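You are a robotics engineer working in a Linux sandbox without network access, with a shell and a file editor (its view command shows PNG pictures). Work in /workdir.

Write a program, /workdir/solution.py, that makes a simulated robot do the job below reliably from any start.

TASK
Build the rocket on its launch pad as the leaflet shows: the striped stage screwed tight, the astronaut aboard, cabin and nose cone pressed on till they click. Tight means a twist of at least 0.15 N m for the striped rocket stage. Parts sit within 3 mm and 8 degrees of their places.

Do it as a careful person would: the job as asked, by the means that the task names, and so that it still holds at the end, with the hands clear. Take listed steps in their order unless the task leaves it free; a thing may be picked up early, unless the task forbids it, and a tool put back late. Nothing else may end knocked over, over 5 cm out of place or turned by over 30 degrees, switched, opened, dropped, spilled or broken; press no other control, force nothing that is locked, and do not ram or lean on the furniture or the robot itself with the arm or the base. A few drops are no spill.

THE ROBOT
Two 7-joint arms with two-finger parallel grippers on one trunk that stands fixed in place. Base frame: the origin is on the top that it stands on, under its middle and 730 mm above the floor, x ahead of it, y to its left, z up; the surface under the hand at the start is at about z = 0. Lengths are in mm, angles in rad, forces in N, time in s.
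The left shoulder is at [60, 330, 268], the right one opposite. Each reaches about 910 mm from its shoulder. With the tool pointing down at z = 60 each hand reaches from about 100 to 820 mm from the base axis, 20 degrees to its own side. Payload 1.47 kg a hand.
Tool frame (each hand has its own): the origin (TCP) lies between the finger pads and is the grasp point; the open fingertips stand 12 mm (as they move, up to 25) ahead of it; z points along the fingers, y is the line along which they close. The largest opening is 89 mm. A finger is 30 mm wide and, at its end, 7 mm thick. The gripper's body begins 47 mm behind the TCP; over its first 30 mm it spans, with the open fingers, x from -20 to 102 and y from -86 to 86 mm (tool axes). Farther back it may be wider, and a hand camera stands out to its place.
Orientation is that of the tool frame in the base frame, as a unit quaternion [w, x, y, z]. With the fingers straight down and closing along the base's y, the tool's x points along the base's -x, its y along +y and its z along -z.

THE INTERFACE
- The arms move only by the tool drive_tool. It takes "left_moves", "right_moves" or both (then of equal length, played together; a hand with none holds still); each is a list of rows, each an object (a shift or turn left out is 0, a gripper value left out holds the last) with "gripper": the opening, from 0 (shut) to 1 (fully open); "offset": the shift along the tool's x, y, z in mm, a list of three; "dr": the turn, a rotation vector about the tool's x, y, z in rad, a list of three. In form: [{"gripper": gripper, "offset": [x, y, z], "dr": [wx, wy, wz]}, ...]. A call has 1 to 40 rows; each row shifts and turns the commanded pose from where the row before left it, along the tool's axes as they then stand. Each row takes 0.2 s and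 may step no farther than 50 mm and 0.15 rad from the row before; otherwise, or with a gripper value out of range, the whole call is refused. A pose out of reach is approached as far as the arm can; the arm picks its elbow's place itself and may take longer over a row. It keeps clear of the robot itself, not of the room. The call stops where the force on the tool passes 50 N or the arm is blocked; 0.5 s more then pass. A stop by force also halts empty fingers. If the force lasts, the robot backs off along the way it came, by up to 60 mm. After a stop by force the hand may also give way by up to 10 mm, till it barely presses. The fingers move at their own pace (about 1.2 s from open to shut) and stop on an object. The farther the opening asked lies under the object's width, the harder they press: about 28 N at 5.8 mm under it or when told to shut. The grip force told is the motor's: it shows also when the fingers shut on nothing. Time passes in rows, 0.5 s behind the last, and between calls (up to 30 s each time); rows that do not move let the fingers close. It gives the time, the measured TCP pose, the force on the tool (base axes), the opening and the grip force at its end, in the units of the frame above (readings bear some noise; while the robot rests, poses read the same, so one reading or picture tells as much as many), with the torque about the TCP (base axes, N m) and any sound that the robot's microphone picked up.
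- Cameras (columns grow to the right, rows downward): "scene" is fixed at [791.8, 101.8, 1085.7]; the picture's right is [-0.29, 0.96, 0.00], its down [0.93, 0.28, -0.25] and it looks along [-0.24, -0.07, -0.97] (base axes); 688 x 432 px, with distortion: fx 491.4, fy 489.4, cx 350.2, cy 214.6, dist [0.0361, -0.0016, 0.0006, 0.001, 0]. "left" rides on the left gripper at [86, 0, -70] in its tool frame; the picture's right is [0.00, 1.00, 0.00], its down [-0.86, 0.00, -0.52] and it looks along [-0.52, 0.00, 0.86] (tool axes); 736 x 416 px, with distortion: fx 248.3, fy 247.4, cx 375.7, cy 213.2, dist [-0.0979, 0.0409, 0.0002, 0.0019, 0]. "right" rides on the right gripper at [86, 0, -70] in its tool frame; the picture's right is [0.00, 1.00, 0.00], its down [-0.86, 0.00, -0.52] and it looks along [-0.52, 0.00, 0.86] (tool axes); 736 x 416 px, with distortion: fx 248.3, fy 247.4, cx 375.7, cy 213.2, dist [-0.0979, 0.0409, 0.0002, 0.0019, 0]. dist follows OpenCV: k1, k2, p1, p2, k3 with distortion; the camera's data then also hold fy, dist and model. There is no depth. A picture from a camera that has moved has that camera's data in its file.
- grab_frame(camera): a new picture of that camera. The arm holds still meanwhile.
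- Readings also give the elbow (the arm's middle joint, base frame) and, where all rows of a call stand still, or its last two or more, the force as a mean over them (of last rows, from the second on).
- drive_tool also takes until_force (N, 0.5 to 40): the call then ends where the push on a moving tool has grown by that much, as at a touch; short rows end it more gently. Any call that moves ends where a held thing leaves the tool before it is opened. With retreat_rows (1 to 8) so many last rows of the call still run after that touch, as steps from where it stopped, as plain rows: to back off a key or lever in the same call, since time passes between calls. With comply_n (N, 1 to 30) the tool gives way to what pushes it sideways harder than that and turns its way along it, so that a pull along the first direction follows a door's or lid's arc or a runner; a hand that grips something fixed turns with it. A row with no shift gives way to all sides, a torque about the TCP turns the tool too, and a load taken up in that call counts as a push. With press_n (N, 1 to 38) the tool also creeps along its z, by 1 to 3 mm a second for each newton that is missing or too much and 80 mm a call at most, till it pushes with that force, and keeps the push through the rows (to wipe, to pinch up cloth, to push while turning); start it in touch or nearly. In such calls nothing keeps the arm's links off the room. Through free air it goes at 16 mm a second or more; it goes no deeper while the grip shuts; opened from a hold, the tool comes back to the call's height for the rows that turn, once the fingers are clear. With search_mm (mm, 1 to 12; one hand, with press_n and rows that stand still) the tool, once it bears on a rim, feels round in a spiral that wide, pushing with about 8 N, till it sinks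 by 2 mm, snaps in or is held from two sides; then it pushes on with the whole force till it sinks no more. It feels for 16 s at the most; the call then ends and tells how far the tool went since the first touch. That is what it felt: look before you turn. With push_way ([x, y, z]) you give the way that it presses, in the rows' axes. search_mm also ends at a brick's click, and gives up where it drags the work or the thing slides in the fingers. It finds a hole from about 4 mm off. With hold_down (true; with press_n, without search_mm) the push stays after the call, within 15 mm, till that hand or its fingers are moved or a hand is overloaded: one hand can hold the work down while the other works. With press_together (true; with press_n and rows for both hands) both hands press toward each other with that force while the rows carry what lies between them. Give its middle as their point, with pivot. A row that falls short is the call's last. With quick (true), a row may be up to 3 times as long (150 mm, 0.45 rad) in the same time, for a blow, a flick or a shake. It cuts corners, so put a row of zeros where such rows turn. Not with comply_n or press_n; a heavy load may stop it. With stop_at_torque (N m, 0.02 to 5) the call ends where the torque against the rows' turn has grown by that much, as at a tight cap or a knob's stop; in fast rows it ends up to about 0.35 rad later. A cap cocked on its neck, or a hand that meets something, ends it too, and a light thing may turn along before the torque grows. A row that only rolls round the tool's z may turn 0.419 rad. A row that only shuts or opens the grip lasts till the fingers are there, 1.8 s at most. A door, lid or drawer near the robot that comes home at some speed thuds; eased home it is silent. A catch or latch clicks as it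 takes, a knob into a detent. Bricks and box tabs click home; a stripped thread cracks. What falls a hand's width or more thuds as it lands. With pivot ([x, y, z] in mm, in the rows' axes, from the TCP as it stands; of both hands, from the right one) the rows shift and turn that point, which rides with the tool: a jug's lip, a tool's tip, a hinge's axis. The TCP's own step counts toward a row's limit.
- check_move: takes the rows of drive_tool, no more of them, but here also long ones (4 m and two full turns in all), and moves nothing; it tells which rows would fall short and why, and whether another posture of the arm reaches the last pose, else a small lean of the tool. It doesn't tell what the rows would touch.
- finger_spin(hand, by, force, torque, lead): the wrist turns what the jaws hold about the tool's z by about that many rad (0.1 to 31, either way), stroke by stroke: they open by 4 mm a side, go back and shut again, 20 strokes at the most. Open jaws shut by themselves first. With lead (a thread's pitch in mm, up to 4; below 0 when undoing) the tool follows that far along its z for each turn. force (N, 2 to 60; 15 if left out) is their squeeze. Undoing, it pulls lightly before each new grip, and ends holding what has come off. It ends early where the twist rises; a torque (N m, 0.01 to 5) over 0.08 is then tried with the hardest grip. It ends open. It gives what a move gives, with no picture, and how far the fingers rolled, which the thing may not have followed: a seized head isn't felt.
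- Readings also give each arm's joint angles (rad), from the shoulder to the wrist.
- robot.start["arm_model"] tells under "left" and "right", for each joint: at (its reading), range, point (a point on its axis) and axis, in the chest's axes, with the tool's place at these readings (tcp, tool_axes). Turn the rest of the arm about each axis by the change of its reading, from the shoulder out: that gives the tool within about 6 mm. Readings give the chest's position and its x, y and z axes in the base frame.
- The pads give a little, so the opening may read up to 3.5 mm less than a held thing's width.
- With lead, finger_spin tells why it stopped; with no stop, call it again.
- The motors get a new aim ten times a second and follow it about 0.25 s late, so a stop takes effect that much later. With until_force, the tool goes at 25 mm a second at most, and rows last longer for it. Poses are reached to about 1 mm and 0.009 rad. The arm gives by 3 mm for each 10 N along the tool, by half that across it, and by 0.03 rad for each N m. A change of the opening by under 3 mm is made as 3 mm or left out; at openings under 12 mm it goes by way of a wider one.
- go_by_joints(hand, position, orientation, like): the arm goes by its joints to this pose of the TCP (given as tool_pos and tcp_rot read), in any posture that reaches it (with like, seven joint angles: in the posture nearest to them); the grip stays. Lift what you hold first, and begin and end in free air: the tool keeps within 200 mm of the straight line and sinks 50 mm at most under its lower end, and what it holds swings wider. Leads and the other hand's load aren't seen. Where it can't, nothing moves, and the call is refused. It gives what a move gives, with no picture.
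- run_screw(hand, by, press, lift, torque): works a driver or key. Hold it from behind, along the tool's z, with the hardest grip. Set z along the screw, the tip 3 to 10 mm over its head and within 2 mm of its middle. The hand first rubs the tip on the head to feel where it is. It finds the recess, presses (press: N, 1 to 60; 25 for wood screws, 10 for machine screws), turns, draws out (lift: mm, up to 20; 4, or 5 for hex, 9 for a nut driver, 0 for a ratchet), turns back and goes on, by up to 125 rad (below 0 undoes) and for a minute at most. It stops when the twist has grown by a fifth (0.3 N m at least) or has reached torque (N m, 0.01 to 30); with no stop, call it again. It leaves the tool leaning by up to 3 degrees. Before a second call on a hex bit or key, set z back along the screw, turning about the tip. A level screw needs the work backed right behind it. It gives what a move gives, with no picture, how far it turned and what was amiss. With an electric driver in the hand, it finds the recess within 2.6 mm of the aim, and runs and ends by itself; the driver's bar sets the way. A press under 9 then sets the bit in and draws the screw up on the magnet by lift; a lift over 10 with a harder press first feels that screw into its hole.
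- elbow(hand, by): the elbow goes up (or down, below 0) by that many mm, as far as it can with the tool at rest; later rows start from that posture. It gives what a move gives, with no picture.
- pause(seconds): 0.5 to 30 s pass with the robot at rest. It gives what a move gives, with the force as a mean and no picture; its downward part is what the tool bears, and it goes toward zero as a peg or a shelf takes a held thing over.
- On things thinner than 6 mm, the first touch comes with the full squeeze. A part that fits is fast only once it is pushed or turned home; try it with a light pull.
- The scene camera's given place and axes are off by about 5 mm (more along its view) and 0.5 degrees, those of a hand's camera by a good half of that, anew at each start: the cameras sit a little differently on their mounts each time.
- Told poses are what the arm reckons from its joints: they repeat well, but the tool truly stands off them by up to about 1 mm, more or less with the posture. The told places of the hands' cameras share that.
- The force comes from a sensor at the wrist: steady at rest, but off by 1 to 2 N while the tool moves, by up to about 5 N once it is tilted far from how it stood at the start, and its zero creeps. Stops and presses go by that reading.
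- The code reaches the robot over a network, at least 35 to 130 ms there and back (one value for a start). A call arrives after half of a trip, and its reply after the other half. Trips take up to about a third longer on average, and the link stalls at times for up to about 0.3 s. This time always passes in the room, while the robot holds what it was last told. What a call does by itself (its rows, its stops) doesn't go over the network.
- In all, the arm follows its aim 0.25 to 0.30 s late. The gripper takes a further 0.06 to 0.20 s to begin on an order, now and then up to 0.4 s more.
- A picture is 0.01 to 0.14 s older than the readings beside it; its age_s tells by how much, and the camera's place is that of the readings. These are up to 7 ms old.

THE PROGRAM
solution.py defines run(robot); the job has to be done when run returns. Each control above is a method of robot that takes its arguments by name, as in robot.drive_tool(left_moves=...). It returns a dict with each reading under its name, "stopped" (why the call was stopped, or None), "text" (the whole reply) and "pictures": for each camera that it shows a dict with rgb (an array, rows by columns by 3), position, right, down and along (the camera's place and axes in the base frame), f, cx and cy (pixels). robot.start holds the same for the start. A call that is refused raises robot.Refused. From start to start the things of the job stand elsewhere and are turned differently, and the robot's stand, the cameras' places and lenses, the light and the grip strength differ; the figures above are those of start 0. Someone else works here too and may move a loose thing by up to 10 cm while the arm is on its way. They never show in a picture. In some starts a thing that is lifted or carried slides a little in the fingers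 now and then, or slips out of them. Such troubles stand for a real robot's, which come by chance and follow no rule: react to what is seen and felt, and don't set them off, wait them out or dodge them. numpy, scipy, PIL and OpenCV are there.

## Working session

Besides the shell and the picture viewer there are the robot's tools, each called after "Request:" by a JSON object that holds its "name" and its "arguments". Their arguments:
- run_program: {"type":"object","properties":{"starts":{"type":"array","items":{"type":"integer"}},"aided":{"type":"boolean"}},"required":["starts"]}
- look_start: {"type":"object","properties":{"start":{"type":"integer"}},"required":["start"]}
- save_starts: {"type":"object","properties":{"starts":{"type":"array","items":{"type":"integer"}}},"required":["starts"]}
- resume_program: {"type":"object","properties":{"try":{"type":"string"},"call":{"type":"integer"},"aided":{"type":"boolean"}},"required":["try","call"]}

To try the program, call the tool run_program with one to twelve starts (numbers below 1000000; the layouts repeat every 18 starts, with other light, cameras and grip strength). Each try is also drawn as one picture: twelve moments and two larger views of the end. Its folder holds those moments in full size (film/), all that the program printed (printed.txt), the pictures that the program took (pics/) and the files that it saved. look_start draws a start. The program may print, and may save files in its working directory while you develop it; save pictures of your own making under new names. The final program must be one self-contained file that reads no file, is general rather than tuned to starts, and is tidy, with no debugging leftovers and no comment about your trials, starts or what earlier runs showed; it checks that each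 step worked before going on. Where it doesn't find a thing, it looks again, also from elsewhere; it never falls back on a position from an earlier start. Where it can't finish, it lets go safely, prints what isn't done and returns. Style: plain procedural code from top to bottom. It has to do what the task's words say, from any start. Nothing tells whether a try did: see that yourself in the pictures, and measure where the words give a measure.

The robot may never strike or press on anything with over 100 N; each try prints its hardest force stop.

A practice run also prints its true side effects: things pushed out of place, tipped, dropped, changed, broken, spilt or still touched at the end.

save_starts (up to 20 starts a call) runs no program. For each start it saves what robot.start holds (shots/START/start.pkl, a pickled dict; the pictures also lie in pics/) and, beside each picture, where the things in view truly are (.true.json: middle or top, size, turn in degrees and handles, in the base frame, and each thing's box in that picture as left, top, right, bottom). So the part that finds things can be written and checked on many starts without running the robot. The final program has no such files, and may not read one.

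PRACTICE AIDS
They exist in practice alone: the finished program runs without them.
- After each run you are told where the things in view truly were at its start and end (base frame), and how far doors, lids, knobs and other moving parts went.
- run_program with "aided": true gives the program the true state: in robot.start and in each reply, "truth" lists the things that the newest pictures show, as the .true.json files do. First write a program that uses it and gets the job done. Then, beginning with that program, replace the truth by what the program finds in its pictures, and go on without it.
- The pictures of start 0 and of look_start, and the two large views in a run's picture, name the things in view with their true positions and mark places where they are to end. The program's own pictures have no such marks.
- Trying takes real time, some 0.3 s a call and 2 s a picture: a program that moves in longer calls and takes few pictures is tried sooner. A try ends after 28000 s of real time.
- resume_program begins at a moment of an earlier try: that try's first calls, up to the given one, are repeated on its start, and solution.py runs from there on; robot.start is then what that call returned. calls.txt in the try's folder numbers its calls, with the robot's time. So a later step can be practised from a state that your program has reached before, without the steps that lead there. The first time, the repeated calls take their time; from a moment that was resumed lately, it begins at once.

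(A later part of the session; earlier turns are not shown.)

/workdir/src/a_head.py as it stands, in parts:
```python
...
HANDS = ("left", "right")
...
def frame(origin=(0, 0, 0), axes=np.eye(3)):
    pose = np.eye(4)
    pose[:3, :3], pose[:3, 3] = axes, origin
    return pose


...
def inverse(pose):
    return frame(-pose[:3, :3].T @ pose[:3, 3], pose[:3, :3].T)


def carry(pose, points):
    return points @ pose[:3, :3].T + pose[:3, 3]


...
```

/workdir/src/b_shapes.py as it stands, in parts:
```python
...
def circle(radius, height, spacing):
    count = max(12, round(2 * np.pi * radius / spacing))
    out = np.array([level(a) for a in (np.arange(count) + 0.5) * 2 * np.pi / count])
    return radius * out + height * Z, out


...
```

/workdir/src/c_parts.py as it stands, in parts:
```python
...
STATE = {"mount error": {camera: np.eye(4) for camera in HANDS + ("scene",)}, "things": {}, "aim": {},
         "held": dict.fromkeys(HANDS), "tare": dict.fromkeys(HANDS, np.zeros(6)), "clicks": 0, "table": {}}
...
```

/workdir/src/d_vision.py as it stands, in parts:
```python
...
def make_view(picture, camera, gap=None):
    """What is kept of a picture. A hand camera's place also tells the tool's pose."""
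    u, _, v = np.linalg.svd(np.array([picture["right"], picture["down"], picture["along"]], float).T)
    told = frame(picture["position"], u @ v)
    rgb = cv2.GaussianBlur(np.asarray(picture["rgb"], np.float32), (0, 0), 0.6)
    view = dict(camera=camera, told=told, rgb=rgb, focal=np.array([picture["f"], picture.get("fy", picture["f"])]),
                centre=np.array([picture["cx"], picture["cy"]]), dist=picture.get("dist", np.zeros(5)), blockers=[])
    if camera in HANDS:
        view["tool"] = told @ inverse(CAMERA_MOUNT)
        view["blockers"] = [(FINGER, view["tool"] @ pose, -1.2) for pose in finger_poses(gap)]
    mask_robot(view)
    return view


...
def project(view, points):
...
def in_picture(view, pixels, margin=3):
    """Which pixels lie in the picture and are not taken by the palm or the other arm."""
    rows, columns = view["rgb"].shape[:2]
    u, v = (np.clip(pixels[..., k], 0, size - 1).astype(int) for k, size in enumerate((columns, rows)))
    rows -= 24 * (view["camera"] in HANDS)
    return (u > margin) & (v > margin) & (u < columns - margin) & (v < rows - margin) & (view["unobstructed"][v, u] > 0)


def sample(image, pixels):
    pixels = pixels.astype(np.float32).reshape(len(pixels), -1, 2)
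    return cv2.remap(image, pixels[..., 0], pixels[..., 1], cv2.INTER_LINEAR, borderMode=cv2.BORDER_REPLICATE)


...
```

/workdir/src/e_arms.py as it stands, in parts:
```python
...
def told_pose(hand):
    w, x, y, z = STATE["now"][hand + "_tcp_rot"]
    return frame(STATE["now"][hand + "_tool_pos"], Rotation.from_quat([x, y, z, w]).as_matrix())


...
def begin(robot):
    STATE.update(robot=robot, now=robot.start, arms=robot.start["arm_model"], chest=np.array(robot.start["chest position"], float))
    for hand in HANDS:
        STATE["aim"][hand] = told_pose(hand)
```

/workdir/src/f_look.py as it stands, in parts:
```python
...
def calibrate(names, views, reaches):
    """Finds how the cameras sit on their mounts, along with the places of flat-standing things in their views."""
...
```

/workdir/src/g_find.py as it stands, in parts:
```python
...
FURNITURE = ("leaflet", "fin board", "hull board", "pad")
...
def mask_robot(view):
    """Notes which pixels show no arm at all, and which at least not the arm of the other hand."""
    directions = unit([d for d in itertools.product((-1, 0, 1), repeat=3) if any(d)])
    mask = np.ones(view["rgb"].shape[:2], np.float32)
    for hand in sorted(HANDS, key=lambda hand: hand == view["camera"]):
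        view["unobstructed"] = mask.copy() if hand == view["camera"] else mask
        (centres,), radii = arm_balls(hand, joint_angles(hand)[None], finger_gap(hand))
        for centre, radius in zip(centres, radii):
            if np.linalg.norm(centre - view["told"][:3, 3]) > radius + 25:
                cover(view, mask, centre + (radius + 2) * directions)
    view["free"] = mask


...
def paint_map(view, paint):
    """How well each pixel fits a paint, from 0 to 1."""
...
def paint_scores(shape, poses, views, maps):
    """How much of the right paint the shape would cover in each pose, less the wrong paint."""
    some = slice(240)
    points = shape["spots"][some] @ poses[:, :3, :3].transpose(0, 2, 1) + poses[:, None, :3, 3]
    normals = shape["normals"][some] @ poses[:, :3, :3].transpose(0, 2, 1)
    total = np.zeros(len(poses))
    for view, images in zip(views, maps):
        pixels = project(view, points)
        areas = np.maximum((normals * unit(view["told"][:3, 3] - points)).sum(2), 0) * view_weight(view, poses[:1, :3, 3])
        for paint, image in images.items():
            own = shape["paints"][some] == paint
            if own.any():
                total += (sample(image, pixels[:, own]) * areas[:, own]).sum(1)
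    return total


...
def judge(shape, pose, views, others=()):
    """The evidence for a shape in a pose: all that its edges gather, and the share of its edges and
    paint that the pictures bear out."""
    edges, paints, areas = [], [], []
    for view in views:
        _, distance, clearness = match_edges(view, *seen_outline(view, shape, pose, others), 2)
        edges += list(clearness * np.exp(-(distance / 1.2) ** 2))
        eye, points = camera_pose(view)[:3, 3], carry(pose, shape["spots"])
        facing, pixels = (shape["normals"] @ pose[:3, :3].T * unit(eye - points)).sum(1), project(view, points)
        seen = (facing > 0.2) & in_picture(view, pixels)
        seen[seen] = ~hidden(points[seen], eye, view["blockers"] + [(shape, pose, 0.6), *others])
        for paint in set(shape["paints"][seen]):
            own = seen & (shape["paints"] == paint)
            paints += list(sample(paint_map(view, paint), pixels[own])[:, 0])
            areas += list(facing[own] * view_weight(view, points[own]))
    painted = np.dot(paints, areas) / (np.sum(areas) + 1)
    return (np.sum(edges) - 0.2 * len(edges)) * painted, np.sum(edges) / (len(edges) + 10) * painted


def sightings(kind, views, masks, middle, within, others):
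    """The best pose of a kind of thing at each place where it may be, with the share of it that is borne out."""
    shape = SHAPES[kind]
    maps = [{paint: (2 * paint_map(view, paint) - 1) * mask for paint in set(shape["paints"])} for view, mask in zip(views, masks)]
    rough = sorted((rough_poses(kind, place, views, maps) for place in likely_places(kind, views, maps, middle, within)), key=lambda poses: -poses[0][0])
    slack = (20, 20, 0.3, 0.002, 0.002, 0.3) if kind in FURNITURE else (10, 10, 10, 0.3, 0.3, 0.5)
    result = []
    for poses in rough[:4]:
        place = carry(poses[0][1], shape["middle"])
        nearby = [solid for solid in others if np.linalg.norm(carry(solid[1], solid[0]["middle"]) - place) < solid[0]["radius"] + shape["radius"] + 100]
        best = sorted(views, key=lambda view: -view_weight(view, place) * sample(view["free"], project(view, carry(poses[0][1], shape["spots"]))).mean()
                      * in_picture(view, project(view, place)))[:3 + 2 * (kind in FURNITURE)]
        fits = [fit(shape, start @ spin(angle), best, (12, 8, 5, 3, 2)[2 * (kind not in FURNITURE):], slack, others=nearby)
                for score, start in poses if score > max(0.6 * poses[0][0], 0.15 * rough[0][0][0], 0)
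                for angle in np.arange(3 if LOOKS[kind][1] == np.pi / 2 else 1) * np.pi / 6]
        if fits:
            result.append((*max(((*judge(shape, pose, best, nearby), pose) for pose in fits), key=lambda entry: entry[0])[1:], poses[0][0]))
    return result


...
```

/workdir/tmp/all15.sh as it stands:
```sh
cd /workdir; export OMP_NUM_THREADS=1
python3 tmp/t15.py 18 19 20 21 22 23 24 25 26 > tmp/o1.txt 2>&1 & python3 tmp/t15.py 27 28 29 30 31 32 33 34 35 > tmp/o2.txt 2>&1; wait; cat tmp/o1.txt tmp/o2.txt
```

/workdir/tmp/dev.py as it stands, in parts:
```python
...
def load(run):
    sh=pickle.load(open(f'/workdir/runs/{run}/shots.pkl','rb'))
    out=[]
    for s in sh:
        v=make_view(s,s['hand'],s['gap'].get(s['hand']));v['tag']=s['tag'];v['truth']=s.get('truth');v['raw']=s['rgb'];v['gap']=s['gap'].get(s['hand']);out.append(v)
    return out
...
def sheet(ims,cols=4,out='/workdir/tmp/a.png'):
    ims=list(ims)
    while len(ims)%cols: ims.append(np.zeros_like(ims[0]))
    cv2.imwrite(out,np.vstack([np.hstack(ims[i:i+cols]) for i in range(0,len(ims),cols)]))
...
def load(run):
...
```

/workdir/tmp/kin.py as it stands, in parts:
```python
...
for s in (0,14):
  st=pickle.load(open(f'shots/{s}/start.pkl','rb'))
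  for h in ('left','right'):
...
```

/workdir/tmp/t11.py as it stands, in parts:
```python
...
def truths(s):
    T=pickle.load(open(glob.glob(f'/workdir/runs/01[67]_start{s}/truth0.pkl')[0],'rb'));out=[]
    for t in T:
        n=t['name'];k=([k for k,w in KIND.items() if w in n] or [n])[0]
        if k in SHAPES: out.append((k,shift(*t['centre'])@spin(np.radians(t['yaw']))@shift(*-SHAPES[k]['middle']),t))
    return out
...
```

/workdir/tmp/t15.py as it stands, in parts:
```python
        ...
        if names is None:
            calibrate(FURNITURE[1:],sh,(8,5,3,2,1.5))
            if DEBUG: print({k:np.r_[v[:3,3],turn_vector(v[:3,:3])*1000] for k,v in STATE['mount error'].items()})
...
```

```bash
cd /workdir && cat src/x3.py src/x4.py src/x5.py src/x6.py; cat tmp/dev.py tmp/t11.py tmp/t16.py
```

```text
def show_off(hand, name):
    other = HANDS[hand == 'left']; side = 1 if hand == 'left' else -1
    thing = STATE['things'][name]
    yaw0 = np.pi
    for dy in (0, 0.9):
        travel(hand, pointing_down((540, side * 120, 330), yaw0 + dy))
        c = carry(STATE['aim'][hand] @ thing['in hand'], thing['shape']['middle'])
        for pitch in (-1.0, -1.5) if dy == 0 else (-1.5,):
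            if visit(other, [looking_at(c, d, side * np.pi / 2 + t, pitch) for d in (200, 220) for t in (-.3, 0, .3)], 8) is not None:
                thing['pose'] = told_pose(hand) @ thing['in hand']
                snap(other, 'side ' + name)
    park(other)

def put(name, slot=0.0, off=False):
    global VERBOSE
    thing = STATE['things'][name]; kind = thing['kind']
    hand = fetch(name, seat_of(kind, slot))
    if off: show_off(hand, name)
    goal = bring(hand, name, slot)
    VERBOSE = True
    drive(hand, shift(z=SEATS[kind][2] + 3) @ goal, 6)
    end = shift(z=25 if kind == 'nozzle' else -1.5) @ goal
    r = drive(hand, end, 4, until_force=7)
    show('left over', shift(*(told_pose(hand) - goal)[:3, 3]))
    snap(hand)
    if kind == 'stage':
        STATE['goal'] = goal; STATE['hand'] = hand
        return
    if (told_pose(hand) - end)[2, 3] > 4:
        drive(hand, STATE['aim'][hand], press_n=10, search_mm=3)
        show('after search', shift(*(told_pose(hand) - goal)[:3, 3]))
        r = drive(hand, shift(z=(end - STATE['aim'][hand])[2, 3]) @ STATE['aim'][hand], 4, until_force=7)
        show('left over', shift(*(told_pose(hand) - goal)[:3, 3]))
    VERBOSE = False
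    seat = goal @ thing['in hand']
    let_go(hand, seat)
    snap(hand)

def run(robot):
    at = resumed(robot)
    for name, slot in [('fin 2', np.pi / 2), ('fin 3', np.pi), ('fin 4', -np.pi / 2), ('ring', 0), ('stage', 0)]:
        print('=====', name)
        put(name, slot, name in ('fin 2', 'stage'))
        checkpoint(name)

def measure(hand):
    v = snap(hand); t = STATE['things']['stage']
    print('   ', [(x['name'][:8], x['centre'], x['yaw']) for x in STATE['truth'] if x['name'][:3] in ('str', 'lau')], 'T', STATE['now'][hand + '_wrist_torque'], 'aim', STATE['aim'][hand][:3, 3])

def roll_of(hand):
    return joint_angles(hand)[6] * np.sign(np.dot(STATE['arms'][hand]['axis'][6], STATE['arms'][hand]['tool_axes'][2]))

def roll(hand, angle, twist, lead=0, **o):
    for part in range(2):
        r = drive(hand, STATE['aim'][hand] @ spin(angle / 2) @ shift(z=lead * angle / 4 / np.pi), twist=twist, **o)
        if r['stopped']: break
    return r

def run(robot):
    global VERBOSE
    at = resumed(robot); VERBOSE = True
    hand = STATE['hand']; STATE['tare'][hand] = np.array([.3, -.8, 0, .14, .04, 0])
    measure(hand)
    for k in range(8):
        bear_down(hand, 10)
        r = roll(hand, 2.6 - roll_of(hand), 0.1, 1.25, stop_at_torque=0.08)
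        measure(hand)
        if r['stopped']: break
        bear_down(hand, 0, 1)
        set_gap(hand, 62)
        roll(hand, -2.6 - roll_of(hand), 0.4)
        set_gap(hand, 0)
    bear_down(hand, 15)
    for k in range(20):
        r = drive(hand, STATE['aim'][hand] @ spin(0.02), twist=0.011)
        print('      T', felt(hand), 'yaw', np.degrees(heading(told_pose(hand)[:3, 0])))
        if abs(felt(hand)[5]) > 0.3: break
    measure(hand)
    set_gap(hand, 62)
    measure(hand)
    drive(hand, shift(z=60) @ STATE['aim'][hand]); STATE['held'][hand] = None
    STATE['things']['stage']['pose'] = seat_of('stage')
    checkpoint('screwed')

def track_rocket(views, reaches=(10, 6, 4, 2.5, 1.5)):
    before = pose_of('pad')
    refit('pad', views, (10, 10, 0.15, 0.001, 0.001, 0.1), reaches=reaches)
    for name, thing in STATE['things'].items():
        if thing.get('mounted'): thing['pose'] = pose_of('pad') @ inverse(before) @ thing['pose']
    show('pad moved', pose_of('pad'), before)

def press_home(name):
    global VERBOSE
    top, gap = dict(cabin=(40, 38), nose=(69.4, 0))[name]
    hand = 'left'
    set_gap(hand, gap)
    touch = [pose_of(name) @ pointing_down((0, 0, top), a) @ shift(0, 3.5 * (gap == 0), -finger_reach(gap)) for a in np.arange(8) * np.pi / 4]
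    k = visit(hand, [shift(z=12) @ t for t in touch], 5)
    VERBOSE = True; tare(hand); clicks = STATE['clicks']
    drive(hand, shift(z=-5) @ touch[k], 3, until_force=4)
    for f in (9, 15, 21, 27, 33, 38, 42):
        bear_down(hand, f, 2)
        show('left over', shift(*(told_pose(hand) - touch[k])[:3, 3]))
        if STATE['clicks'] > clicks: break
    bear_down(hand, 0, 1)
    drive(hand, shift(z=20) @ STATE['aim'][hand], 10)
    VERBOSE = False

def put(name):
    global VERBOSE
    thing = STATE['things'][name]; kind = thing['kind']
    hand = fetch(name, seat_of(kind))
    goal = bring(hand, name, 0)
    print('   q', joint_angles(hand), 'tool z', goal[:3, 2])
    VERBOSE = True
    tare(hand)
    drive(hand, shift(z=SEATS[kind][2] + 3) @ goal, 6)
    r = drive(hand, shift(z=-1.5) @ goal, 2, until_force=4)
    show('left over', shift(*(told_pose(hand) - goal)[:3, 3]))
    snap(hand)
    VERBOSE = False
    seat = goal @ thing['in hand']
    let_go(hand, seat); thing['mounted'] = True
    snap(hand)
    if name == 'nose': checkpoint('nose on'); press_home(name)
    refit(name, inspect(hand, name))
    show('seated ' + name, thing['pose'], seat)

def run(robot):
    at = resumed(robot)
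    if at == 'screwed':
        for n in ('nozzle', 'tail', 'ring', 'stage', 'fin 1', 'fin 2', 'fin 3', 'fin 4'): STATE['things'][n]['mounted'] = True
        d = shift(452 - 457, 14 - 16) @ pose_of('pad') @ spin(np.radians(-6)) @ inverse(pose_of('pad'))
        for n, t in STATE['things'].items():
            if t.get('mounted') or n == 'pad': t['pose'] = d @ t['pose']
        track_rocket([snap('right')])
    if at == 'cabin': press_home('cabin')
    for name in ('cabin', 'astronaut', 'nose'):
        if STATE['things'][name].get('mounted'): continue
        print('=====', name)
        if name == 'nose':
            views = inspect('left', 'nose'); t = STATE['things']['nose']; c = np.array([396., 404, 31]); best = []
            for a in np.arange(12) * np.pi / 6:
                p = fit(t['shape'], shift(*c) @ spin(a) @ spin(np.radians(115), Y) @ shift(z=-34.6), views, (10, 6, 4, 2.5, 1.5))
                m = [match_edges(v, *seen_outline(v, t['shape'], p), 1.5)[2] for v in views]
                best.append((np.concatenate(m).mean(), p))
            print([round(b[0], 2) for b in best]); t['pose'] = max(best, key=lambda b: b[0])[1]
        put(name)
        checkpoint(name)

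def run(robot):
    begin(robot)
    for hand in HANDS:
        drive(hand, shift(z=max(0, 350 - STATE['aim'][hand][2, 3])) @ STATE['aim'][hand])
    for hand in HANDS: park(hand)
    for hand, side in zip(HANDS, (1, -1)):
        for x, y, yaw, pitch in ((540, 20, np.pi - 0.55, 0.3), (330, 230, -np.pi / 2, 0.35), (520, 340, np.pi, 0.35)):
            k = visit(hand, [looking_at((x, side * y, 0), d, side * yaw, pitch) for d in (450, 480)])
            print(hand, k, STATE['aim'][hand][:3, 3], joint_angles(hand))
            if k is not None: snap(hand, 'survey')
        park(hand)
    snap('scene', 'survey')
    pickle.dump(robot.start['truth'], open('truth0.pkl', 'wb'))
import pickle,time,sys
import glob
for f in sorted(glob.glob('/workdir/src/[a-m]_*.py')): exec(compile(open(f).read(),f,'exec'))
np.set_printoptions(precision=2,suppress=True,linewidth=170)
def load(run):
    sh=pickle.load(open(f'/workdir/runs/{run}/shots.pkl','rb'))
    out=[]
    for s in sh:
        v=make_view(s,s['hand'],s['gap'].get(s['hand']));v['tag']=s['tag'];v['truth']=s.get('truth');v['raw']=s['rgb'];v['gap']=s['gap'].get(s['hand']);out.append(v)
    return out
def truth(v,name):
    return [t for t in v['truth'] if name in t['name']]
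def draw(v,things,size=330,half=None,others=(),at=None,label=''):
    shape,pose=things[0]
    c=project(v,carry(pose,shape['middle']) if at is None else np.array(at,float))
    if half is None: half=np.abs(project(v,carry(pose,shape['corners']))-c).max()*1.25
    k=size/(2*half)
    M=np.array([[k,0,size/2-k*c[0]],[0,k,size/2-k*c[1]]])
    im=cv2.warpAffine(np.ascontiguousarray(v['raw'][...,::-1]),M,(size,size),flags=cv2.INTER_CUBIC)
    for shape,pose in things:
        P,T=seen_outline(v,shape,pose,others)
        if len(P)==0: continue
        g,d,cl=match_edges(v,P,T,2)
        for p,dd,cc in zip(project(v,P)@M[:,:2].T+M[:,2],d,cl):
            cv2.circle(im,(int(p[0]*16),int(p[1]*16)),14,(0,255,0) if abs(dd)<.8 and cc>.3 else (255,0,255),-1,cv2.LINE_AA,4)
    cv2.putText(im,label,(2,12),0,.42,(0,255,255),1)
    return im
def sheet(ims,cols=4,out='/workdir/tmp/a.png'):
    ims=list(ims)
    while len(ims)%cols: ims.append(np.zeros_like(ims[0]))
    cv2.imwrite(out,np.vstack([np.hstack(ims[i:i+cols]) for i in range(0,len(ims),cols)]))
def dimfit(build,par,groups,fixed=(),cams=False,reaches=(5,4,3,2,2,1.5,1.5),slack=(20,20,20,.5,.5,.5),others=(),psl=2.,vsl=.3):
    """groups: list of [pose, views]; par dict"""
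    names=[k for k in par if k not in fixed];p0=dict(par)
    for reach in reaches:
        shape=build(**par);pert=[build(**dict(par,**{k:par[k]+.03})) for k in names]
        nv=sum(len(g[1]) for g in groups)
        n=len(names)+6*len(groups)+12+3*nv;Js=[];rs=[];iv=0;rr=[]
        for gi,(pose,views) in enumerate(groups):
            mid=carry(pose,shape['middle'])
            for v in views:
                P,T=seen_outline(v,shape,pose,others);iv+=1
                if len(P)<5: continue
                g,d,cl=match_edges(v,P,T,reach);w=cl/(1+(d/(.4*reach))**2)/.6;rr.append(d[cl>.3])
                J=np.zeros((len(P),n));eye=carry(inverse(pose),camera_pose(v)[:3,3]);L=carry(inverse(pose),P)
                for k,sp in enumerate(pert):
                    Q,TQ=outline(sp,eye);D=((L[:,None]-Q[None])**2).sum(-1);j=D.argmin(1)
                    dd=Q[j]-L;dd-=TQ[j]*(dd*TQ[j]).sum(1,keepdims=True);dd[np.linalg.norm(dd,axis=1)>.1]=0
                    J[:,k]=((dd@pose[:3,:3].T)*g).sum(1)/.03
                o=len(names)+6*gi;J[:,o:o+6]=np.c_[g,np.cross(P-mid,g)]
                Cp=camera_pose(v);o=len(names)+6*len(groups)+6*(v['camera']=='right')
                J[:,o:o+6]=-np.c_[g@Cp[:3,:3],np.cross(P-Cp[:3,3],g)@Cp[:3,:3]]
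                o=n-3*nv+3*(iv-1);J[:,o:o+3]=g
                Js.append(J*w[:,None]);rs.append(d*w)
        sl=np.r_[[psl]*len(names),list(slack)*len(groups),([5,5,5,.01,.01,.01] if cams else [1e-6]*6)*2,[vsl]*(3*nv)]
        Js.append(np.diag(1/sl));rs.append(np.zeros(n))
        x=np.linalg.lstsq(np.vstack(Js),np.concatenate(rs),rcond=None)[0]
        for k,nm in enumerate(names): par[nm]+=x[k]
        for gi,g in enumerate(groups):
            o=len(names)+6*gi;g[0]=moved(g[0],x[o:o+6],carry(g[0],shape['middle']))
        for i,h in enumerate(HANDS):
            o=len(names)+6*len(groups)+6*i;STATE['mount error'][h]=STATE['mount error'][h]@frame(x[o:o+3],turn(x[o+3:o+6]))
    print({k:round(float(v),2) for k,v in par.items()},'mad px',round(float(np.median(np.abs(np.concatenate(rr)))),3),'view shifts rms',x[n-3*nv:].reshape(-1,3).std(0))
    for pose,_ in groups: print('  pose',pose[:3,3],'axis',pose[:3,2].round(3),'yaw',round(np.degrees(heading(pose[:3,0])),1))
    if cams:
        for h in HANDS: print(h,STATE['mount error'][h][:3,3],turn_vector(STATE['mount error'][h][:3,:3])*1000)
    return build(**par)
def plane(v,o,u,w,ur,vr,ppm=5,st=10):
    a=np.arange(ur[0],ur[1],1/ppm);b=np.arange(vr[1],vr[0],-1/ppm)
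    m=project(v,np.array(o,float)+a[None,:,None]*np.array(u)+b[:,None,None]*np.array(w)).astype(np.float32)
    im=cv2.remap(np.ascontiguousarray(v['raw'][...,::-1]),m[...,0],m[...,1],cv2.INTER_CUBIC)
    for a in range(int(np.ceil(ur[0]/st))*st,ur[1],st):
        x=int((a-ur[0])*ppm);cv2.putText(im,str(a),(x+1,10),0,.35,(0,255,255),1);im[::8,x]=(0,255,255)
    for b in range(int(np.ceil(vr[0]/st))*st,vr[1],st):
        y=min(int((vr[1]-b)*ppm),len(im)-1);cv2.putText(im,str(b),(1,y-1),0,.35,(0,255,255),1);im[y,::8]=(0,255,255)
    return im
def sideview(v,o,ax=Z,z0=-10):
    d=np.array(o)-camera_pose(v)[:3,3];u=unit(np.cross(d,ax))
    return plane(v,o,u,ax,(-38,38),(z0,z0+76))
def topview(v,o,yaw=0):
    return plane(v,o,level(np.radians(yaw)),level(np.radians(yaw+90)),(-38,38),(-38,38))

def load(run):
    sh=pickle.load(open(glob.glob(f'/workdir/runs/{run}*/shots.pkl')[0],'rb'))
    out=[]
    for s in sh:
        if 'arms' in s:
            STATE.update(arms=s['arms'],chest=s['chest'],now={**{h+'_joint angles':s['joints'][h] for h in HANDS},**{h+'_finger_gap':s['gap'][h] for h in HANDS}})
        v=make_view(s,s['hand'],s['gap'].get(s['hand']));v.update(tag=s['tag'],truth=s.get('truth'),raw=s['rgb'],gap=s['gap'].get(s['hand']),s=s);out.append(v)
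    if 'cal' in sh[-1]: STATE['mount error']=sh[-1]['cal']
    return out
def ls(sh):
    print(' '.join(f"{i}:{v['camera'][0]}:{v['tag']}@{v['s']['time']:.0f}" for i,v in enumerate(sh)))
def crop(v,at,half=70,size=420,label=''):
    c=project(v,np.array(at,float));k=size/(2*half)
    im=cv2.warpAffine(np.ascontiguousarray(v['raw'][...,::-1]),np.array([[k,0,size/2-k*c[0]],[0,k,size/2-k*c[1]]]),(size,size),flags=cv2.INTER_CUBIC)
    cv2.putText(im,label,(2,12),0,.42,(0,255,255),1);return im
def rel(sh,i,j,h):
    v=dict(sh[j]);T=v['tool'] if v['camera']==h else v['s']['aim'][h]
    D=sh[i]['tool']@inverse(T);v['told']=D@v['told'];v['blockers']=[(a,D@b,c) for a,b,c in v['blockers']];return v
exec(open('/workdir/tmp/dev.py').read())
import collections
KIND=dict(pad='pad', nozzle='nozzle', tail='tail', ring='locking', fin='rocket fin', astronaut='astro', stage='stage', cabin='cabin', nose='nose', leaflet='leaflet')
def truths(s):
    T=pickle.load(open(glob.glob(f'/workdir/runs/01[67]_start{s}/truth0.pkl')[0],'rb'));out=[]
    for t in T:
        n=t['name'];k=([k for k,w in KIND.items() if w in n] or [n])[0]
        if k in SHAPES: out.append((k,shift(*t['centre'])@spin(np.radians(t['yaw']))@shift(*-SHAPES[k]['middle']),t))
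    return out
if __name__=='__main__':
  data=collections.defaultdict(list)
  for s in range(18,36):
    sh=load(f'01[67]_start{s}');T=truths(s)
    for v in sh[:6]:
        g=np.stack(np.meshgrid(np.arange(280,680,10.),np.arange(-550,550,10.),0.),-1).reshape(-1,3)
        px=project(v,g);ok=in_picture(v,px);c=sample(v['rgb'],px[ok])[:,0]
        b=c.mean(1);ref=np.median(c[(b>np.percentile(b,45))&(b<np.percentile(b,80))],0)
        if s in (18,22,30): print(s,v['camera'],ref)
        eye=camera_pose(v)[:3,3]
        for k,p,t in T:
            if t['tilt']>3 or k=='nose': continue
            if np.linalg.norm(p[:3,3]-eye)>620: continue
            p=fit(SHAPES[k],p,[v],(3,2,1.5),(4,4,.1,.001,.001,.01))
            S=SHAPES[k];P=carry(p,S['spots']);N=S['normals']@p[:3,:3].T
            ok=((N*unit(eye-P)).sum(1)>.4)&in_picture(v,project(v,P),20)
            ok&=~hidden(P,eye,v['blockers']+[(SHAPES[a],b,.5) for a,b,_ in T])
            if ok.sum()==0: continue
            c=np.log((sample(v['rgb'],project(v,P[ok]))[:,0]+4)/(ref+4))
            for pt,x in zip(S['paints'][ok],c): data[k,pt].append([x[0]-x[1],x[2]-x[1],x.max()])
  for k,x in sorted(data.items()):
    x=np.array(x);print(k,len(x),*[np.percentile(x[:,i],[10,25,50,75,90]) for i in range(3)])
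src=open('/workdir/tmp/t11.py').read();exec(src[:src.index("if __name__")])
def add(name,pose): STATE['things'][name]=dict(kind=kind_of(name),shape=SHAPES[kind_of(name)],pose=pose)
s=int(sys.argv[1]);name=sys.argv[2];sh=load(f'01[67]_start{s}');T=truths(s);gauge_table(sh);add('stand',np.eye(4));print(STATE['table'])
S=SHAPES[name];tp=[t for t in T if t[0]==name][0][1]
if name!='leaflet': add('leaflet',[t for t in T if t[0]=='leaflet'][0][1])
masks=[unexplained(v,[name]) for v in sh];maps=[{p:(2*paint_map(v,p)-1)*m for p in set(S['paints'])} for v,m in zip(sh,masks)]
pl=likely_places(name,sh,maps,np.array([420.,0,0]),680);print(pl,tp[:3,3])
DEBUG=True
r=search([name],sh,np.array([420.,0,0]),680).get(name,(0,tp))
ims=[]
for v,m in zip(sh,maps):
    m=m[sys.argv[3]]
    im=(v['raw'][...,::-1]*.6+np.stack([0*m,0*m,np.maximum(m,0)],-1)*100).astype(np.uint8).copy()
    for p,c in ((tp,(0,255,0)),(r[1],(255,0,255))):
        for q in project(v,seen_outline(v,S,p)[0])[::1 if name=='leaflet' else 9]: cv2.circle(im,(int(q[0]),int(q[1])),int(name=='leaflet'),c,-1)
    ims.append(cv2.resize(im,(600,340),interpolation=cv2.INTER_AREA))
sheet(ims[:6] if name!='leaflet' else ims[:2]+ims[3:],3,sys.argv[4])
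```

View /workdir/start0/pics/000_scene.png

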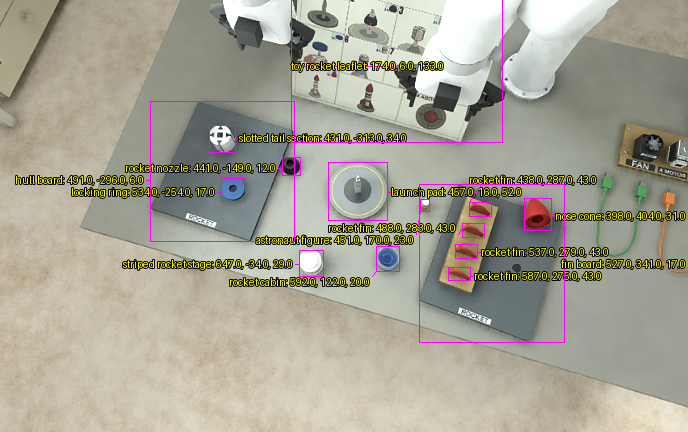

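```bash
cd /workdir && cat > tmp/t17.py <<'EOF'
src=open('/workdir/tmp/t11.py').read();exec(src[:src.index("if __name__")])
ims=[]
for s in (18,21,24,27,30,33):
    sh=load(f'01[67]_start{s}');v=sh[0];print(v['focal'],v['centre'])
    im=np.ascontiguousarray(v['raw'][...,::-1]).copy()
    for x,z,c in ((20,-47,(0,255,0)),(25,-47,(0,0,255)),(30,-47,(255,0,0))):
        for q in project(v,carry(v['tool'],np.array([(x,y,z) for y in range(-50,51,10)],float))): cv2.circle(im,(int(q[0]),int(q[1])),1,c,-1)
    ims.append(im[250:,50:700])
sheet(ims,2)
EOF
python3 tmp/t17.py
```

```text
[248.3 247.4] [375.7 213.2]
[248.3 247.4] [375.7 213.2]
[248.3 247.4] [375.7 213.2]
[248.3 247.4] [375.7 213.2]
[248.3 247.4] [375.7 213.2]
[248.3 247.4] [375.7 213.2]
```

View /workdir/tmp/a.png

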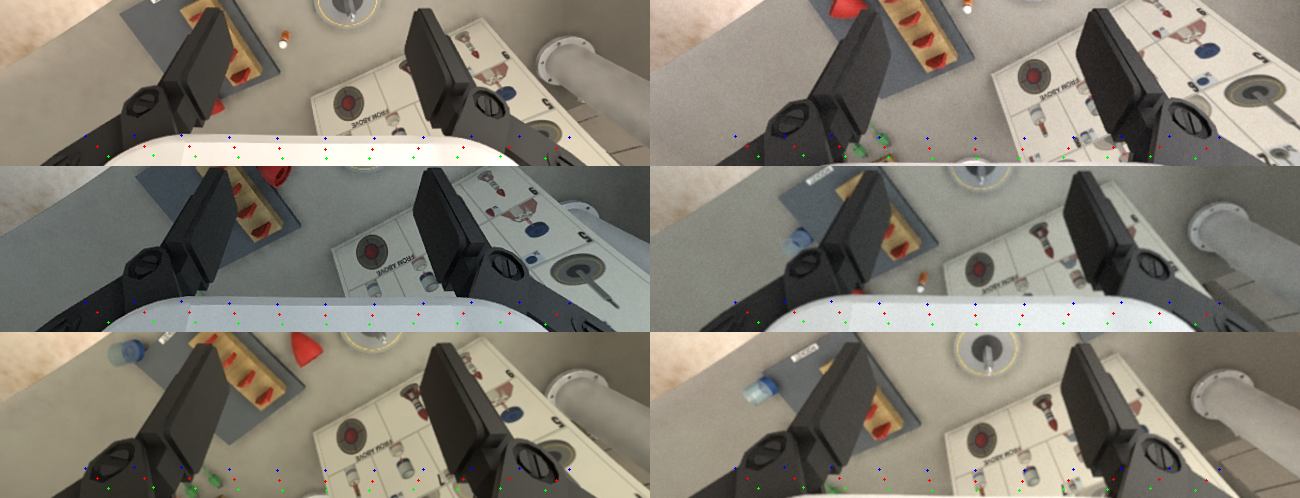

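```bash
cd /workdir && cat > tmp/t17.py <<'EOF'
src=open('/workdir/tmp/t11.py').read();exec(src[:src.index("if __name__")])
for s in range(18):
    st=pickle.load(open(f'shots/{s}/start.pkl','rb'));STATE['now']=st;l=[]
    for h in HANDS:
        p=st['pictures'][h];T=inverse(told_pose(h))@frame(p['position'],np.array([p['right'],p['down'],p['along']]).T)
        l+=[T[:3,3],T[:3,2],p['f'],p['cx'],p['rgb'].shape]
    print(s,*l,st['pictures']['scene']['f'],st['pictures']['scene']['position'],st['chest position'])
EOF
python3 tmp/t17.py
```

```text
0 [ 86.7  -0.1 -70.1] [-0.52 -0.    0.86] 248.3 375.7 (416, 736, 3) [ 86.7   0.  -69.7] [-0.52 -0.    0.86] 248.3 375.7 (416, 736, 3) 491.4 [ 791.8  101.8 1085.7] [-0.0, -0.0, 268.0]
1 [ 86.5   0.5 -69.9] [-0.52 -0.    0.86] 248.3 375.7 (416, 736, 3) [ 85.9   0.3 -69.4] [-0.52 -0.    0.86] 248.3 375.7 (416, 736, 3) 492.2 [ 796.1  109.1 1041.5] [0.0, -0.1, 268.0]
2 [ 85.74   0.43 -69.73] [-0.52  0.    0.86] 248.3 375.7 (416, 736, 3) [ 85.8  -0.1 -69.6] [-0.52  0.    0.86] 248.3 375.7 (416, 736, 3) 403.8 [ 759.5  -67.6 1086.8] [0.1, -0.1, 268.1]
3 [ 86.04  -0.53 -69.73] [-0.52  0.    0.85] 248.3 375.7 (416, 736, 3) [ 86.4   -0.24 -69.4 ] [-0.52  0.    0.85] 248.3 375.7 (416, 736, 3) 578.8 [ 938.7  199.1 1383.6] [0.1, 0.1, 268.0]
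4 [ 86.8   0.2 -70.2] [-0.52 -0.    0.86] 248.3 375.7 (416, 736, 3) [ 86.46   0.69 -69.47] [-0.52 -0.    0.86] 248.3 375.7 (416, 736, 3) 467.7 [ 820.3 -105.9 1034.5] [-0.0, 0.1, 267.9]
5 [ 86.7   0.  -69.9] [-0.52 -0.    0.86] 248.3 375.7 (416, 736, 3) [ 86.7   0.4 -69.6] [-0.52 -0.    0.86] 248.3 375.7 (416, 736, 3) 561.1 [ 715.5 -149.1 1029.6] [-0.1, 0.0, 268.1]
6 [ 86.6    0.83 -70.  ] [-0.52  0.    0.86] 248.3 375.7 (416, 736, 3) [ 86.68   0.3  -69.55] [-0.52  0.    0.85] 248.3 375.7 (416, 736, 3) 424.7 [ 723.7 -385.1 1006.6] [0.1, -0.2, 267.9]
7 [ 85.7  -0.6 -69.7] [-0.52 -0.    0.86] 248.3 375.7 (416, 736, 3) [ 86.16  -0.53 -69.47] [-0.52 -0.    0.86] 248.3 375.7 (416, 736, 3) 578.8 [ 850.2  -47.8 1017.6] [0.1, 0.1, 267.9]
8 [ 85.84  -0.51 -69.93] [-0.52  0.    0.86] 248.3 375.7 (416, 736, 3) [ 86.16  -0.36 -69.37] [-0.52  0.    0.86] 248.3 375.7 (416, 736, 3) 474.8 [ 857.1 -138.7 1069.5] [0.2, 0.2, 268.0]
9 [ 86.   -0.4 -70.2] [-0.52 -0.    0.86] 248.3 375.7 (416, 736, 3) [ 86.4  -0.3 -69.6] [-0.52 -0.    0.85] 248.3 375.7 (416, 736, 3) 578.8 [ 950.2  264.4 1407.9] [0.0, -0.0, 268.1]
10 [ 85.9   0.7 -70.1] [-0.52  0.    0.86] 248.3 375.7 (416, 736, 3) [ 86.    -0.14 -69.4 ] [-0.52  0.    0.86] 248.3 375.7 (416, 736, 3) 560.0 [ 829.1  -66.8 1125.7] [-0.0, -0.1, 268.0]
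11 [ 86.3  -0.6 -69.6] [-0.52  0.    0.86] 248.3 375.7 (416, 736, 3) [ 86.66  -0.17 -69.87] [-0.51  0.    0.86] 248.3 375.7 (416, 736, 3) 480.7 [891.3 573.3 749.7] [0.1, -0.1, 268.1]
12 [ 86.1   0.7 -70.2] [-0.52 -0.    0.86] 248.3 375.7 (416, 736, 3) [ 85.94   0.03 -69.43] [-0.52  0.    0.86] 248.3 375.7 (416, 736, 3) 550.8 [ 789.8 -186.3 1117.7] [-0.1, 0.1, 268.0]
13 [ 85.9  -0.4 -70.1] [-0.52 -0.    0.86] 248.3 375.7 (416, 736, 3) [ 86.24  -0.61 -69.43] [-0.52  0.    0.86] 248.3 375.7 (416, 736, 3) 435.0 [ 787.5  274.2 1147.7] [-0.0, 0.1, 268.1]
14 [ 85.8   -0.67 -70.  ] [-0.52 -0.    0.86] 248.3 375.7 (416, 736, 3) [ 86.12  -0.27 -69.75] [-0.52 -0.    0.86] 248.3 375.7 (416, 736, 3) 403.1 [ 454.5 -274.2 1102.3] [0.1, -0.0, 268.0]
15 [ 86.9  -0.7 -69.9] [-0.52 -0.    0.86] 248.3 375.7 (416, 736, 3) [ 86.5  -0.2 -69.8] [-0.52 -0.    0.86] 248.3 375.7 (416, 736, 3) 578.8 [ 915.8  256.9 1456.3] [0.0, -0.1, 268.1]
16 [ 85.96   0.63 -70.07] [-0.52  0.    0.86] 248.3 375.7 (416, 736, 3) [ 85.9   0.2 -69.6] [-0.52  0.    0.86] 248.3 375.7 (416, 736, 3) 549.6 [ 888.5 -107.9 1097.5] [0.0, 0.1, 268.1]
17 [ 85.9    0.87 -69.9 ] [-0.52 -0.    0.86] 248.3 375.7 (416, 736, 3) [ 86.1   0.2 -69.5] [-0.52 -0.    0.86] 248.3 375.7 (416, 736, 3) 512.7 [ 729.6  -38.  1155.5] [-0.0, 0.0, 268.1]
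```

```bash
cd /workdir && python3 - <<'EOF'
import re
p='src/d_vision.py';s=open(p).read()
s=s.replace('''    rows -= 24 * (view["camera"] in HANDS)\n''','')
open(p,'w').write(s)
p='src/g_find.py';s=open(p).read()
s=s.replace('''    mask = np.ones(view["rgb"].shape[:2], np.float32)
''','''    mask = np.ones(view["rgb"].shape[:2], np.float32)
    if view["camera"] in HANDS:
        mask[-40:, 130:-110] = 0
''')
s=s.replace('''    maps = [{paint: (2 * paint_map(view, paint) - 1) * mask for paint in set(shape["paints"])} for view, mask in zip(views, masks)]
''','''    maps = [{paint: (2 * paint_map(view, paint) - 1) * mask for paint in set(shape["paints"])} for view, mask in zip(views, masks)]
''')
s=s.replace('''    total = np.zeros(len(poses))
    for view, images in zip(views, maps):''','''    total = np.zeros(len(poses))
    for view, images in zip(views, maps):''')
s=s.replace('''                total += (sample(image, pixels[:, own]) * areas[:, own]).sum(1)''','''                values = sample(image, pixels[:, own])
                if paint == "white":
                    values = np.maximum(values, -np.clip(normals[:, own, 2], 0.3, 1))
                total += (values * areas[:, own]).sum(1)''')
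open(p,'w').write(s)
p='tmp/t15.py';s=open(p).read()
s=s.replace("            calibrate(FURNITURE[1:]","            calibrate([n for n in FURNITURE[1:] if n in STATE['things']]")
open(p,'w').write(s)
EOF
bash tmp/all15.sh
```

```text
18 leaf 0.28 3/-0 | fin  0.23 3/0 | hull 0.27 2/-0 | pad 0.19 2/-6 | nozz 0.59 1/1 | stag 0.47 1/0 | tail 0.36 3/175? | cabi 0.32 2/4 | ring 0.55 1/5 | nose 0.58 1/-1 | astr 0.42 2/1 16s
19 leaf 0.34 15/3!! | fin  0.26 0/-0 | hull 0.29 4/0 | pad 0.24 3/-14 | nozz 0.66 1/1 | stag 0.46 2/6 | tail 0.42 0/1 | cabi 0.40 1/1 | ring 0.64 0/2 | nose 0.51 2/-6 | astr 0.38 1/1 15s
20 leaf 0.42 25/-5!! | fin  0.32 1/0 | hull 0.37 2/-0 | pad 0.26 1/1 | nozz 0.51 2/132? | stag 0.54 1/4 | tail 0.37 1/2 | cabi 0.51 1/2 | ring 0.65 1/1 | nose 0.61 2/0 | astr 0.34 0/1 16s
21 leaf 0.33 6/-2 | fin  0.33 2/-0 | hull 0.32 3/-0 | pad 0.32 2/-8 | nozz 0.65 1/0 | stag 0.53 0/0 | tail 0.48 1/1 | cabi 0.19 9/1 | ring 0.67 1/1 | nose 0.62 1/-1 | astr 0.37 1/1 14s
22 leaf 0.30 2/1 | fin  0.28 2/0 | hull 0.27 4/-0 | pad 0.21 4/7 | nozz 0.56 0/-1 | stag 0.42 1/0 | tail 0.43 1/0 | cabi 0.30 3/3 | ring 0.64 1/2 | nose 0.47 1/-1 | astr 0.37 0/1 15s
23 leaf 0.27 11/2 | fin  0.29 4/-0 | hull 0.30 2/-0 | pad 0.32 2/7 | nozz 0.38 2/16 | stag 0.33 4/-9 | tail 0.28 6/14 | cabi 0.17 5/33? | ring 0.47 2/5 | nose 0.46 1/-1 | astr 0.23 1/0 16s
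24 leaf 0.35 15/4!! | fin  0.33 1/0 | hull 0.30 1/1 | pad 0.32 1/-3 | nozz 0.62 1/1 | stag 0.57 2/0 | tail 0.38 2/3 | cabi 0.27 6/-6 | ring 0.67 1/1 | nose 0.64 1/-1 | astr 0.45 1/0 15s
25 leaf 0.36 4/2 | fin  0.31 4/0 | hull 0.29 4/-0 | pad 0.22 2/16 | nozz 0.34 6/111? | stag 0.33 4/14 | tail 0.39 1/178? | cabi 0.32 2/2 | ring 0.42 2/2 | nose 0.42 4/1 | astr 0.35 4/9 15s
26 leaf 0.38 4/0 | fin  0.30 3/-0 | hull 0.29 3/-0 | pad 0.27 4/9 | nozz 0.50 1/-8 | stag 0.54 1/0 | tail 0.45 0/1 | cabi 0.26 1/9 | ring 0.60 1/1 | nose 0.56 0/-1 | astr 0.43 1/1 18s
27 leaf 0.33 1/0 | fin  0.29 0/-0 | hull 0.32 5/0 | pad 0.20 2/5 | nozz 0.54 2/17 | stag 0.50 3/5 | tail 0.33 1/180? | cabi 0.23 0/7 | ring 0.63 1/2 | nose 0.41 1/-1 | astr 0.18 2/3 16s
28 leaf 0.40 6/1 | fin  0.34 1/-1 | hull 0.32 3/-0 | pad 0.31 4/-0 | nozz 0.57 1/1 | stag 0.50 1/-1 | tail 0.42 1/1 | cabi 0.30 3/6 | ring 0.64 1/0 | nose 0.64 1/0 | astr 0.37 0/1 20s
29 leaf 0.31 4/-0 | fin  0.38 3/0 | hull 0.33 2/0 | pad 0.28 3/-19 | nozz 0.43 3/3 | stag 0.41 1/2 | tail 0.34 1/3 | cabi 0.42 3/2 | ring 0.54 2/3 | nose 0.59 3/-1 | astr 0.34 3/2 17s
30 leaf 0.34 6/0 | fin  0.29 3/-0 | hull 0.29 4/1 | pad 0.27 5/-12 | nozz 0.52 1/0 | stag 0.55 5/10 | tail 0.29 2/-4 | cabi 0.25 3/-0 | ring 0.63 0/2 | nose 0.72 1/-3 | astr 0.35 1/0 16s
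31 leaf 0.25 15/2!! | fin  0.19 1/-0 | hull 0.30 4/-0 | pad 0.25 4/2 | nozz 0.52 3/17 | stag 0.40 2/-9 | tail 0.49 4/-0 | cabi 0.24 7/-16 | ring 0.66 3/1 | nose 0.39 3/-11 | astr 0.40 1/0 17s
32 leaf 0.14 21/-5!! | fin  0.40 1/0 | hull 0.32 1/0 | pad 0.32 2/3 | nozz 0.47 1/-9 | stag 0.46 2/5 | tail 0.12 1019/175!! | cabi 0.30 2/-1 | ring 0.62 3/1 | nose 0.65 2/-1 | astr 0.37 2/1 16s
33 leaf 0.24 6/0 | fin  0.30 4/0 | hull 0.33 1/-1 | pad 0.24 2/31? | nozz 0.48 2/17 | stag 0.39 2/0 | tail 0.44 1/0 | cabi 0.14 10/3 | ring 0.57 1/1 | nose 0.43 1/-0 | astr 0.41 2/0 16s
34 leaf 0.26 13/1!! | fin  0.26 5/0 | hull 0.25 7/-0 | pad 0.20 4/17 | nozz 0.51 5/16 | stag 0.28 2/11 | tail 0.35 3/1 | cabi 0.30 4/6 | ring 0.52 4/2 | nose 0.49 5/-12 | astr 0.36 2/1 17s
35 leaf 0.27 2/-3 | fin  0.30 3/0 | hull 0.37 1/-0 | pad 0.29 1/-5 | nozz 0.56 1/2 | stag 0.44 5/20 | tail 0.42 1/1 | cabi 0.19 7/-15 | ring 0.69 0/1 | nose 0.53 1/-0 | astr 0.42 1/1 15s
```

```bash
cd /workdir
cat > tmp/t17.py <<'EOF'
src=open('/workdir/tmp/t11.py').read();exec(src[:src.index("if __name__")])
s=32;sh=load(f'01[67]_start{s}');T=truths(s);ims=[]
for k,p,t in T: print(k,t['centre'],t['yaw'],t['tilt'])
for v in [sh[3],sh[4],sh[5],sh[6]]:
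    im=np.ascontiguousarray(v['raw'][...,::-1]).copy()
    q=project(v,np.array([90.,-117,22]));cv2.circle(im,(int(q[0]),int(q[1])),20,(0,255,0),1)
    ims.append(cv2.resize(im,(640,380)))
sheet(ims,2)
EOF
python3 tmp/t17.py
```

```text
pad [385.0, 80.0, 52.0] 26.0 0
nozzle [353.0, -248.0, 20.0] -108.0 29
tail [90.0, -117.0, 34.0] -136.0 0
ring [183.0, -262.0, 17.0] -169.0 0
fin [639.0, 156.0, 43.0] 46.0 2
fin [603.0, 191.0, 43.0] 46.0 2
fin [567.0, 225.0, 43.0] 46.0 2
fin [531.0, 259.0, 43.0] 46.0 2
astronaut [776.0, 121.0, 23.0] -135.0 0
stage [262.0, -96.0, 41.0] 85.0 0
cabin [671.0, 56.0, 26.0] -66.0 19
nose [736.0, 444.0, 20.0] -82.0 117
leaflet [228.0, 256.0, 133.0] 41.0 0
hull board [222.0, -164.0, 6.0] 41.0 0
fin board [635.0, 245.0, 17.0] 46.0 0
```

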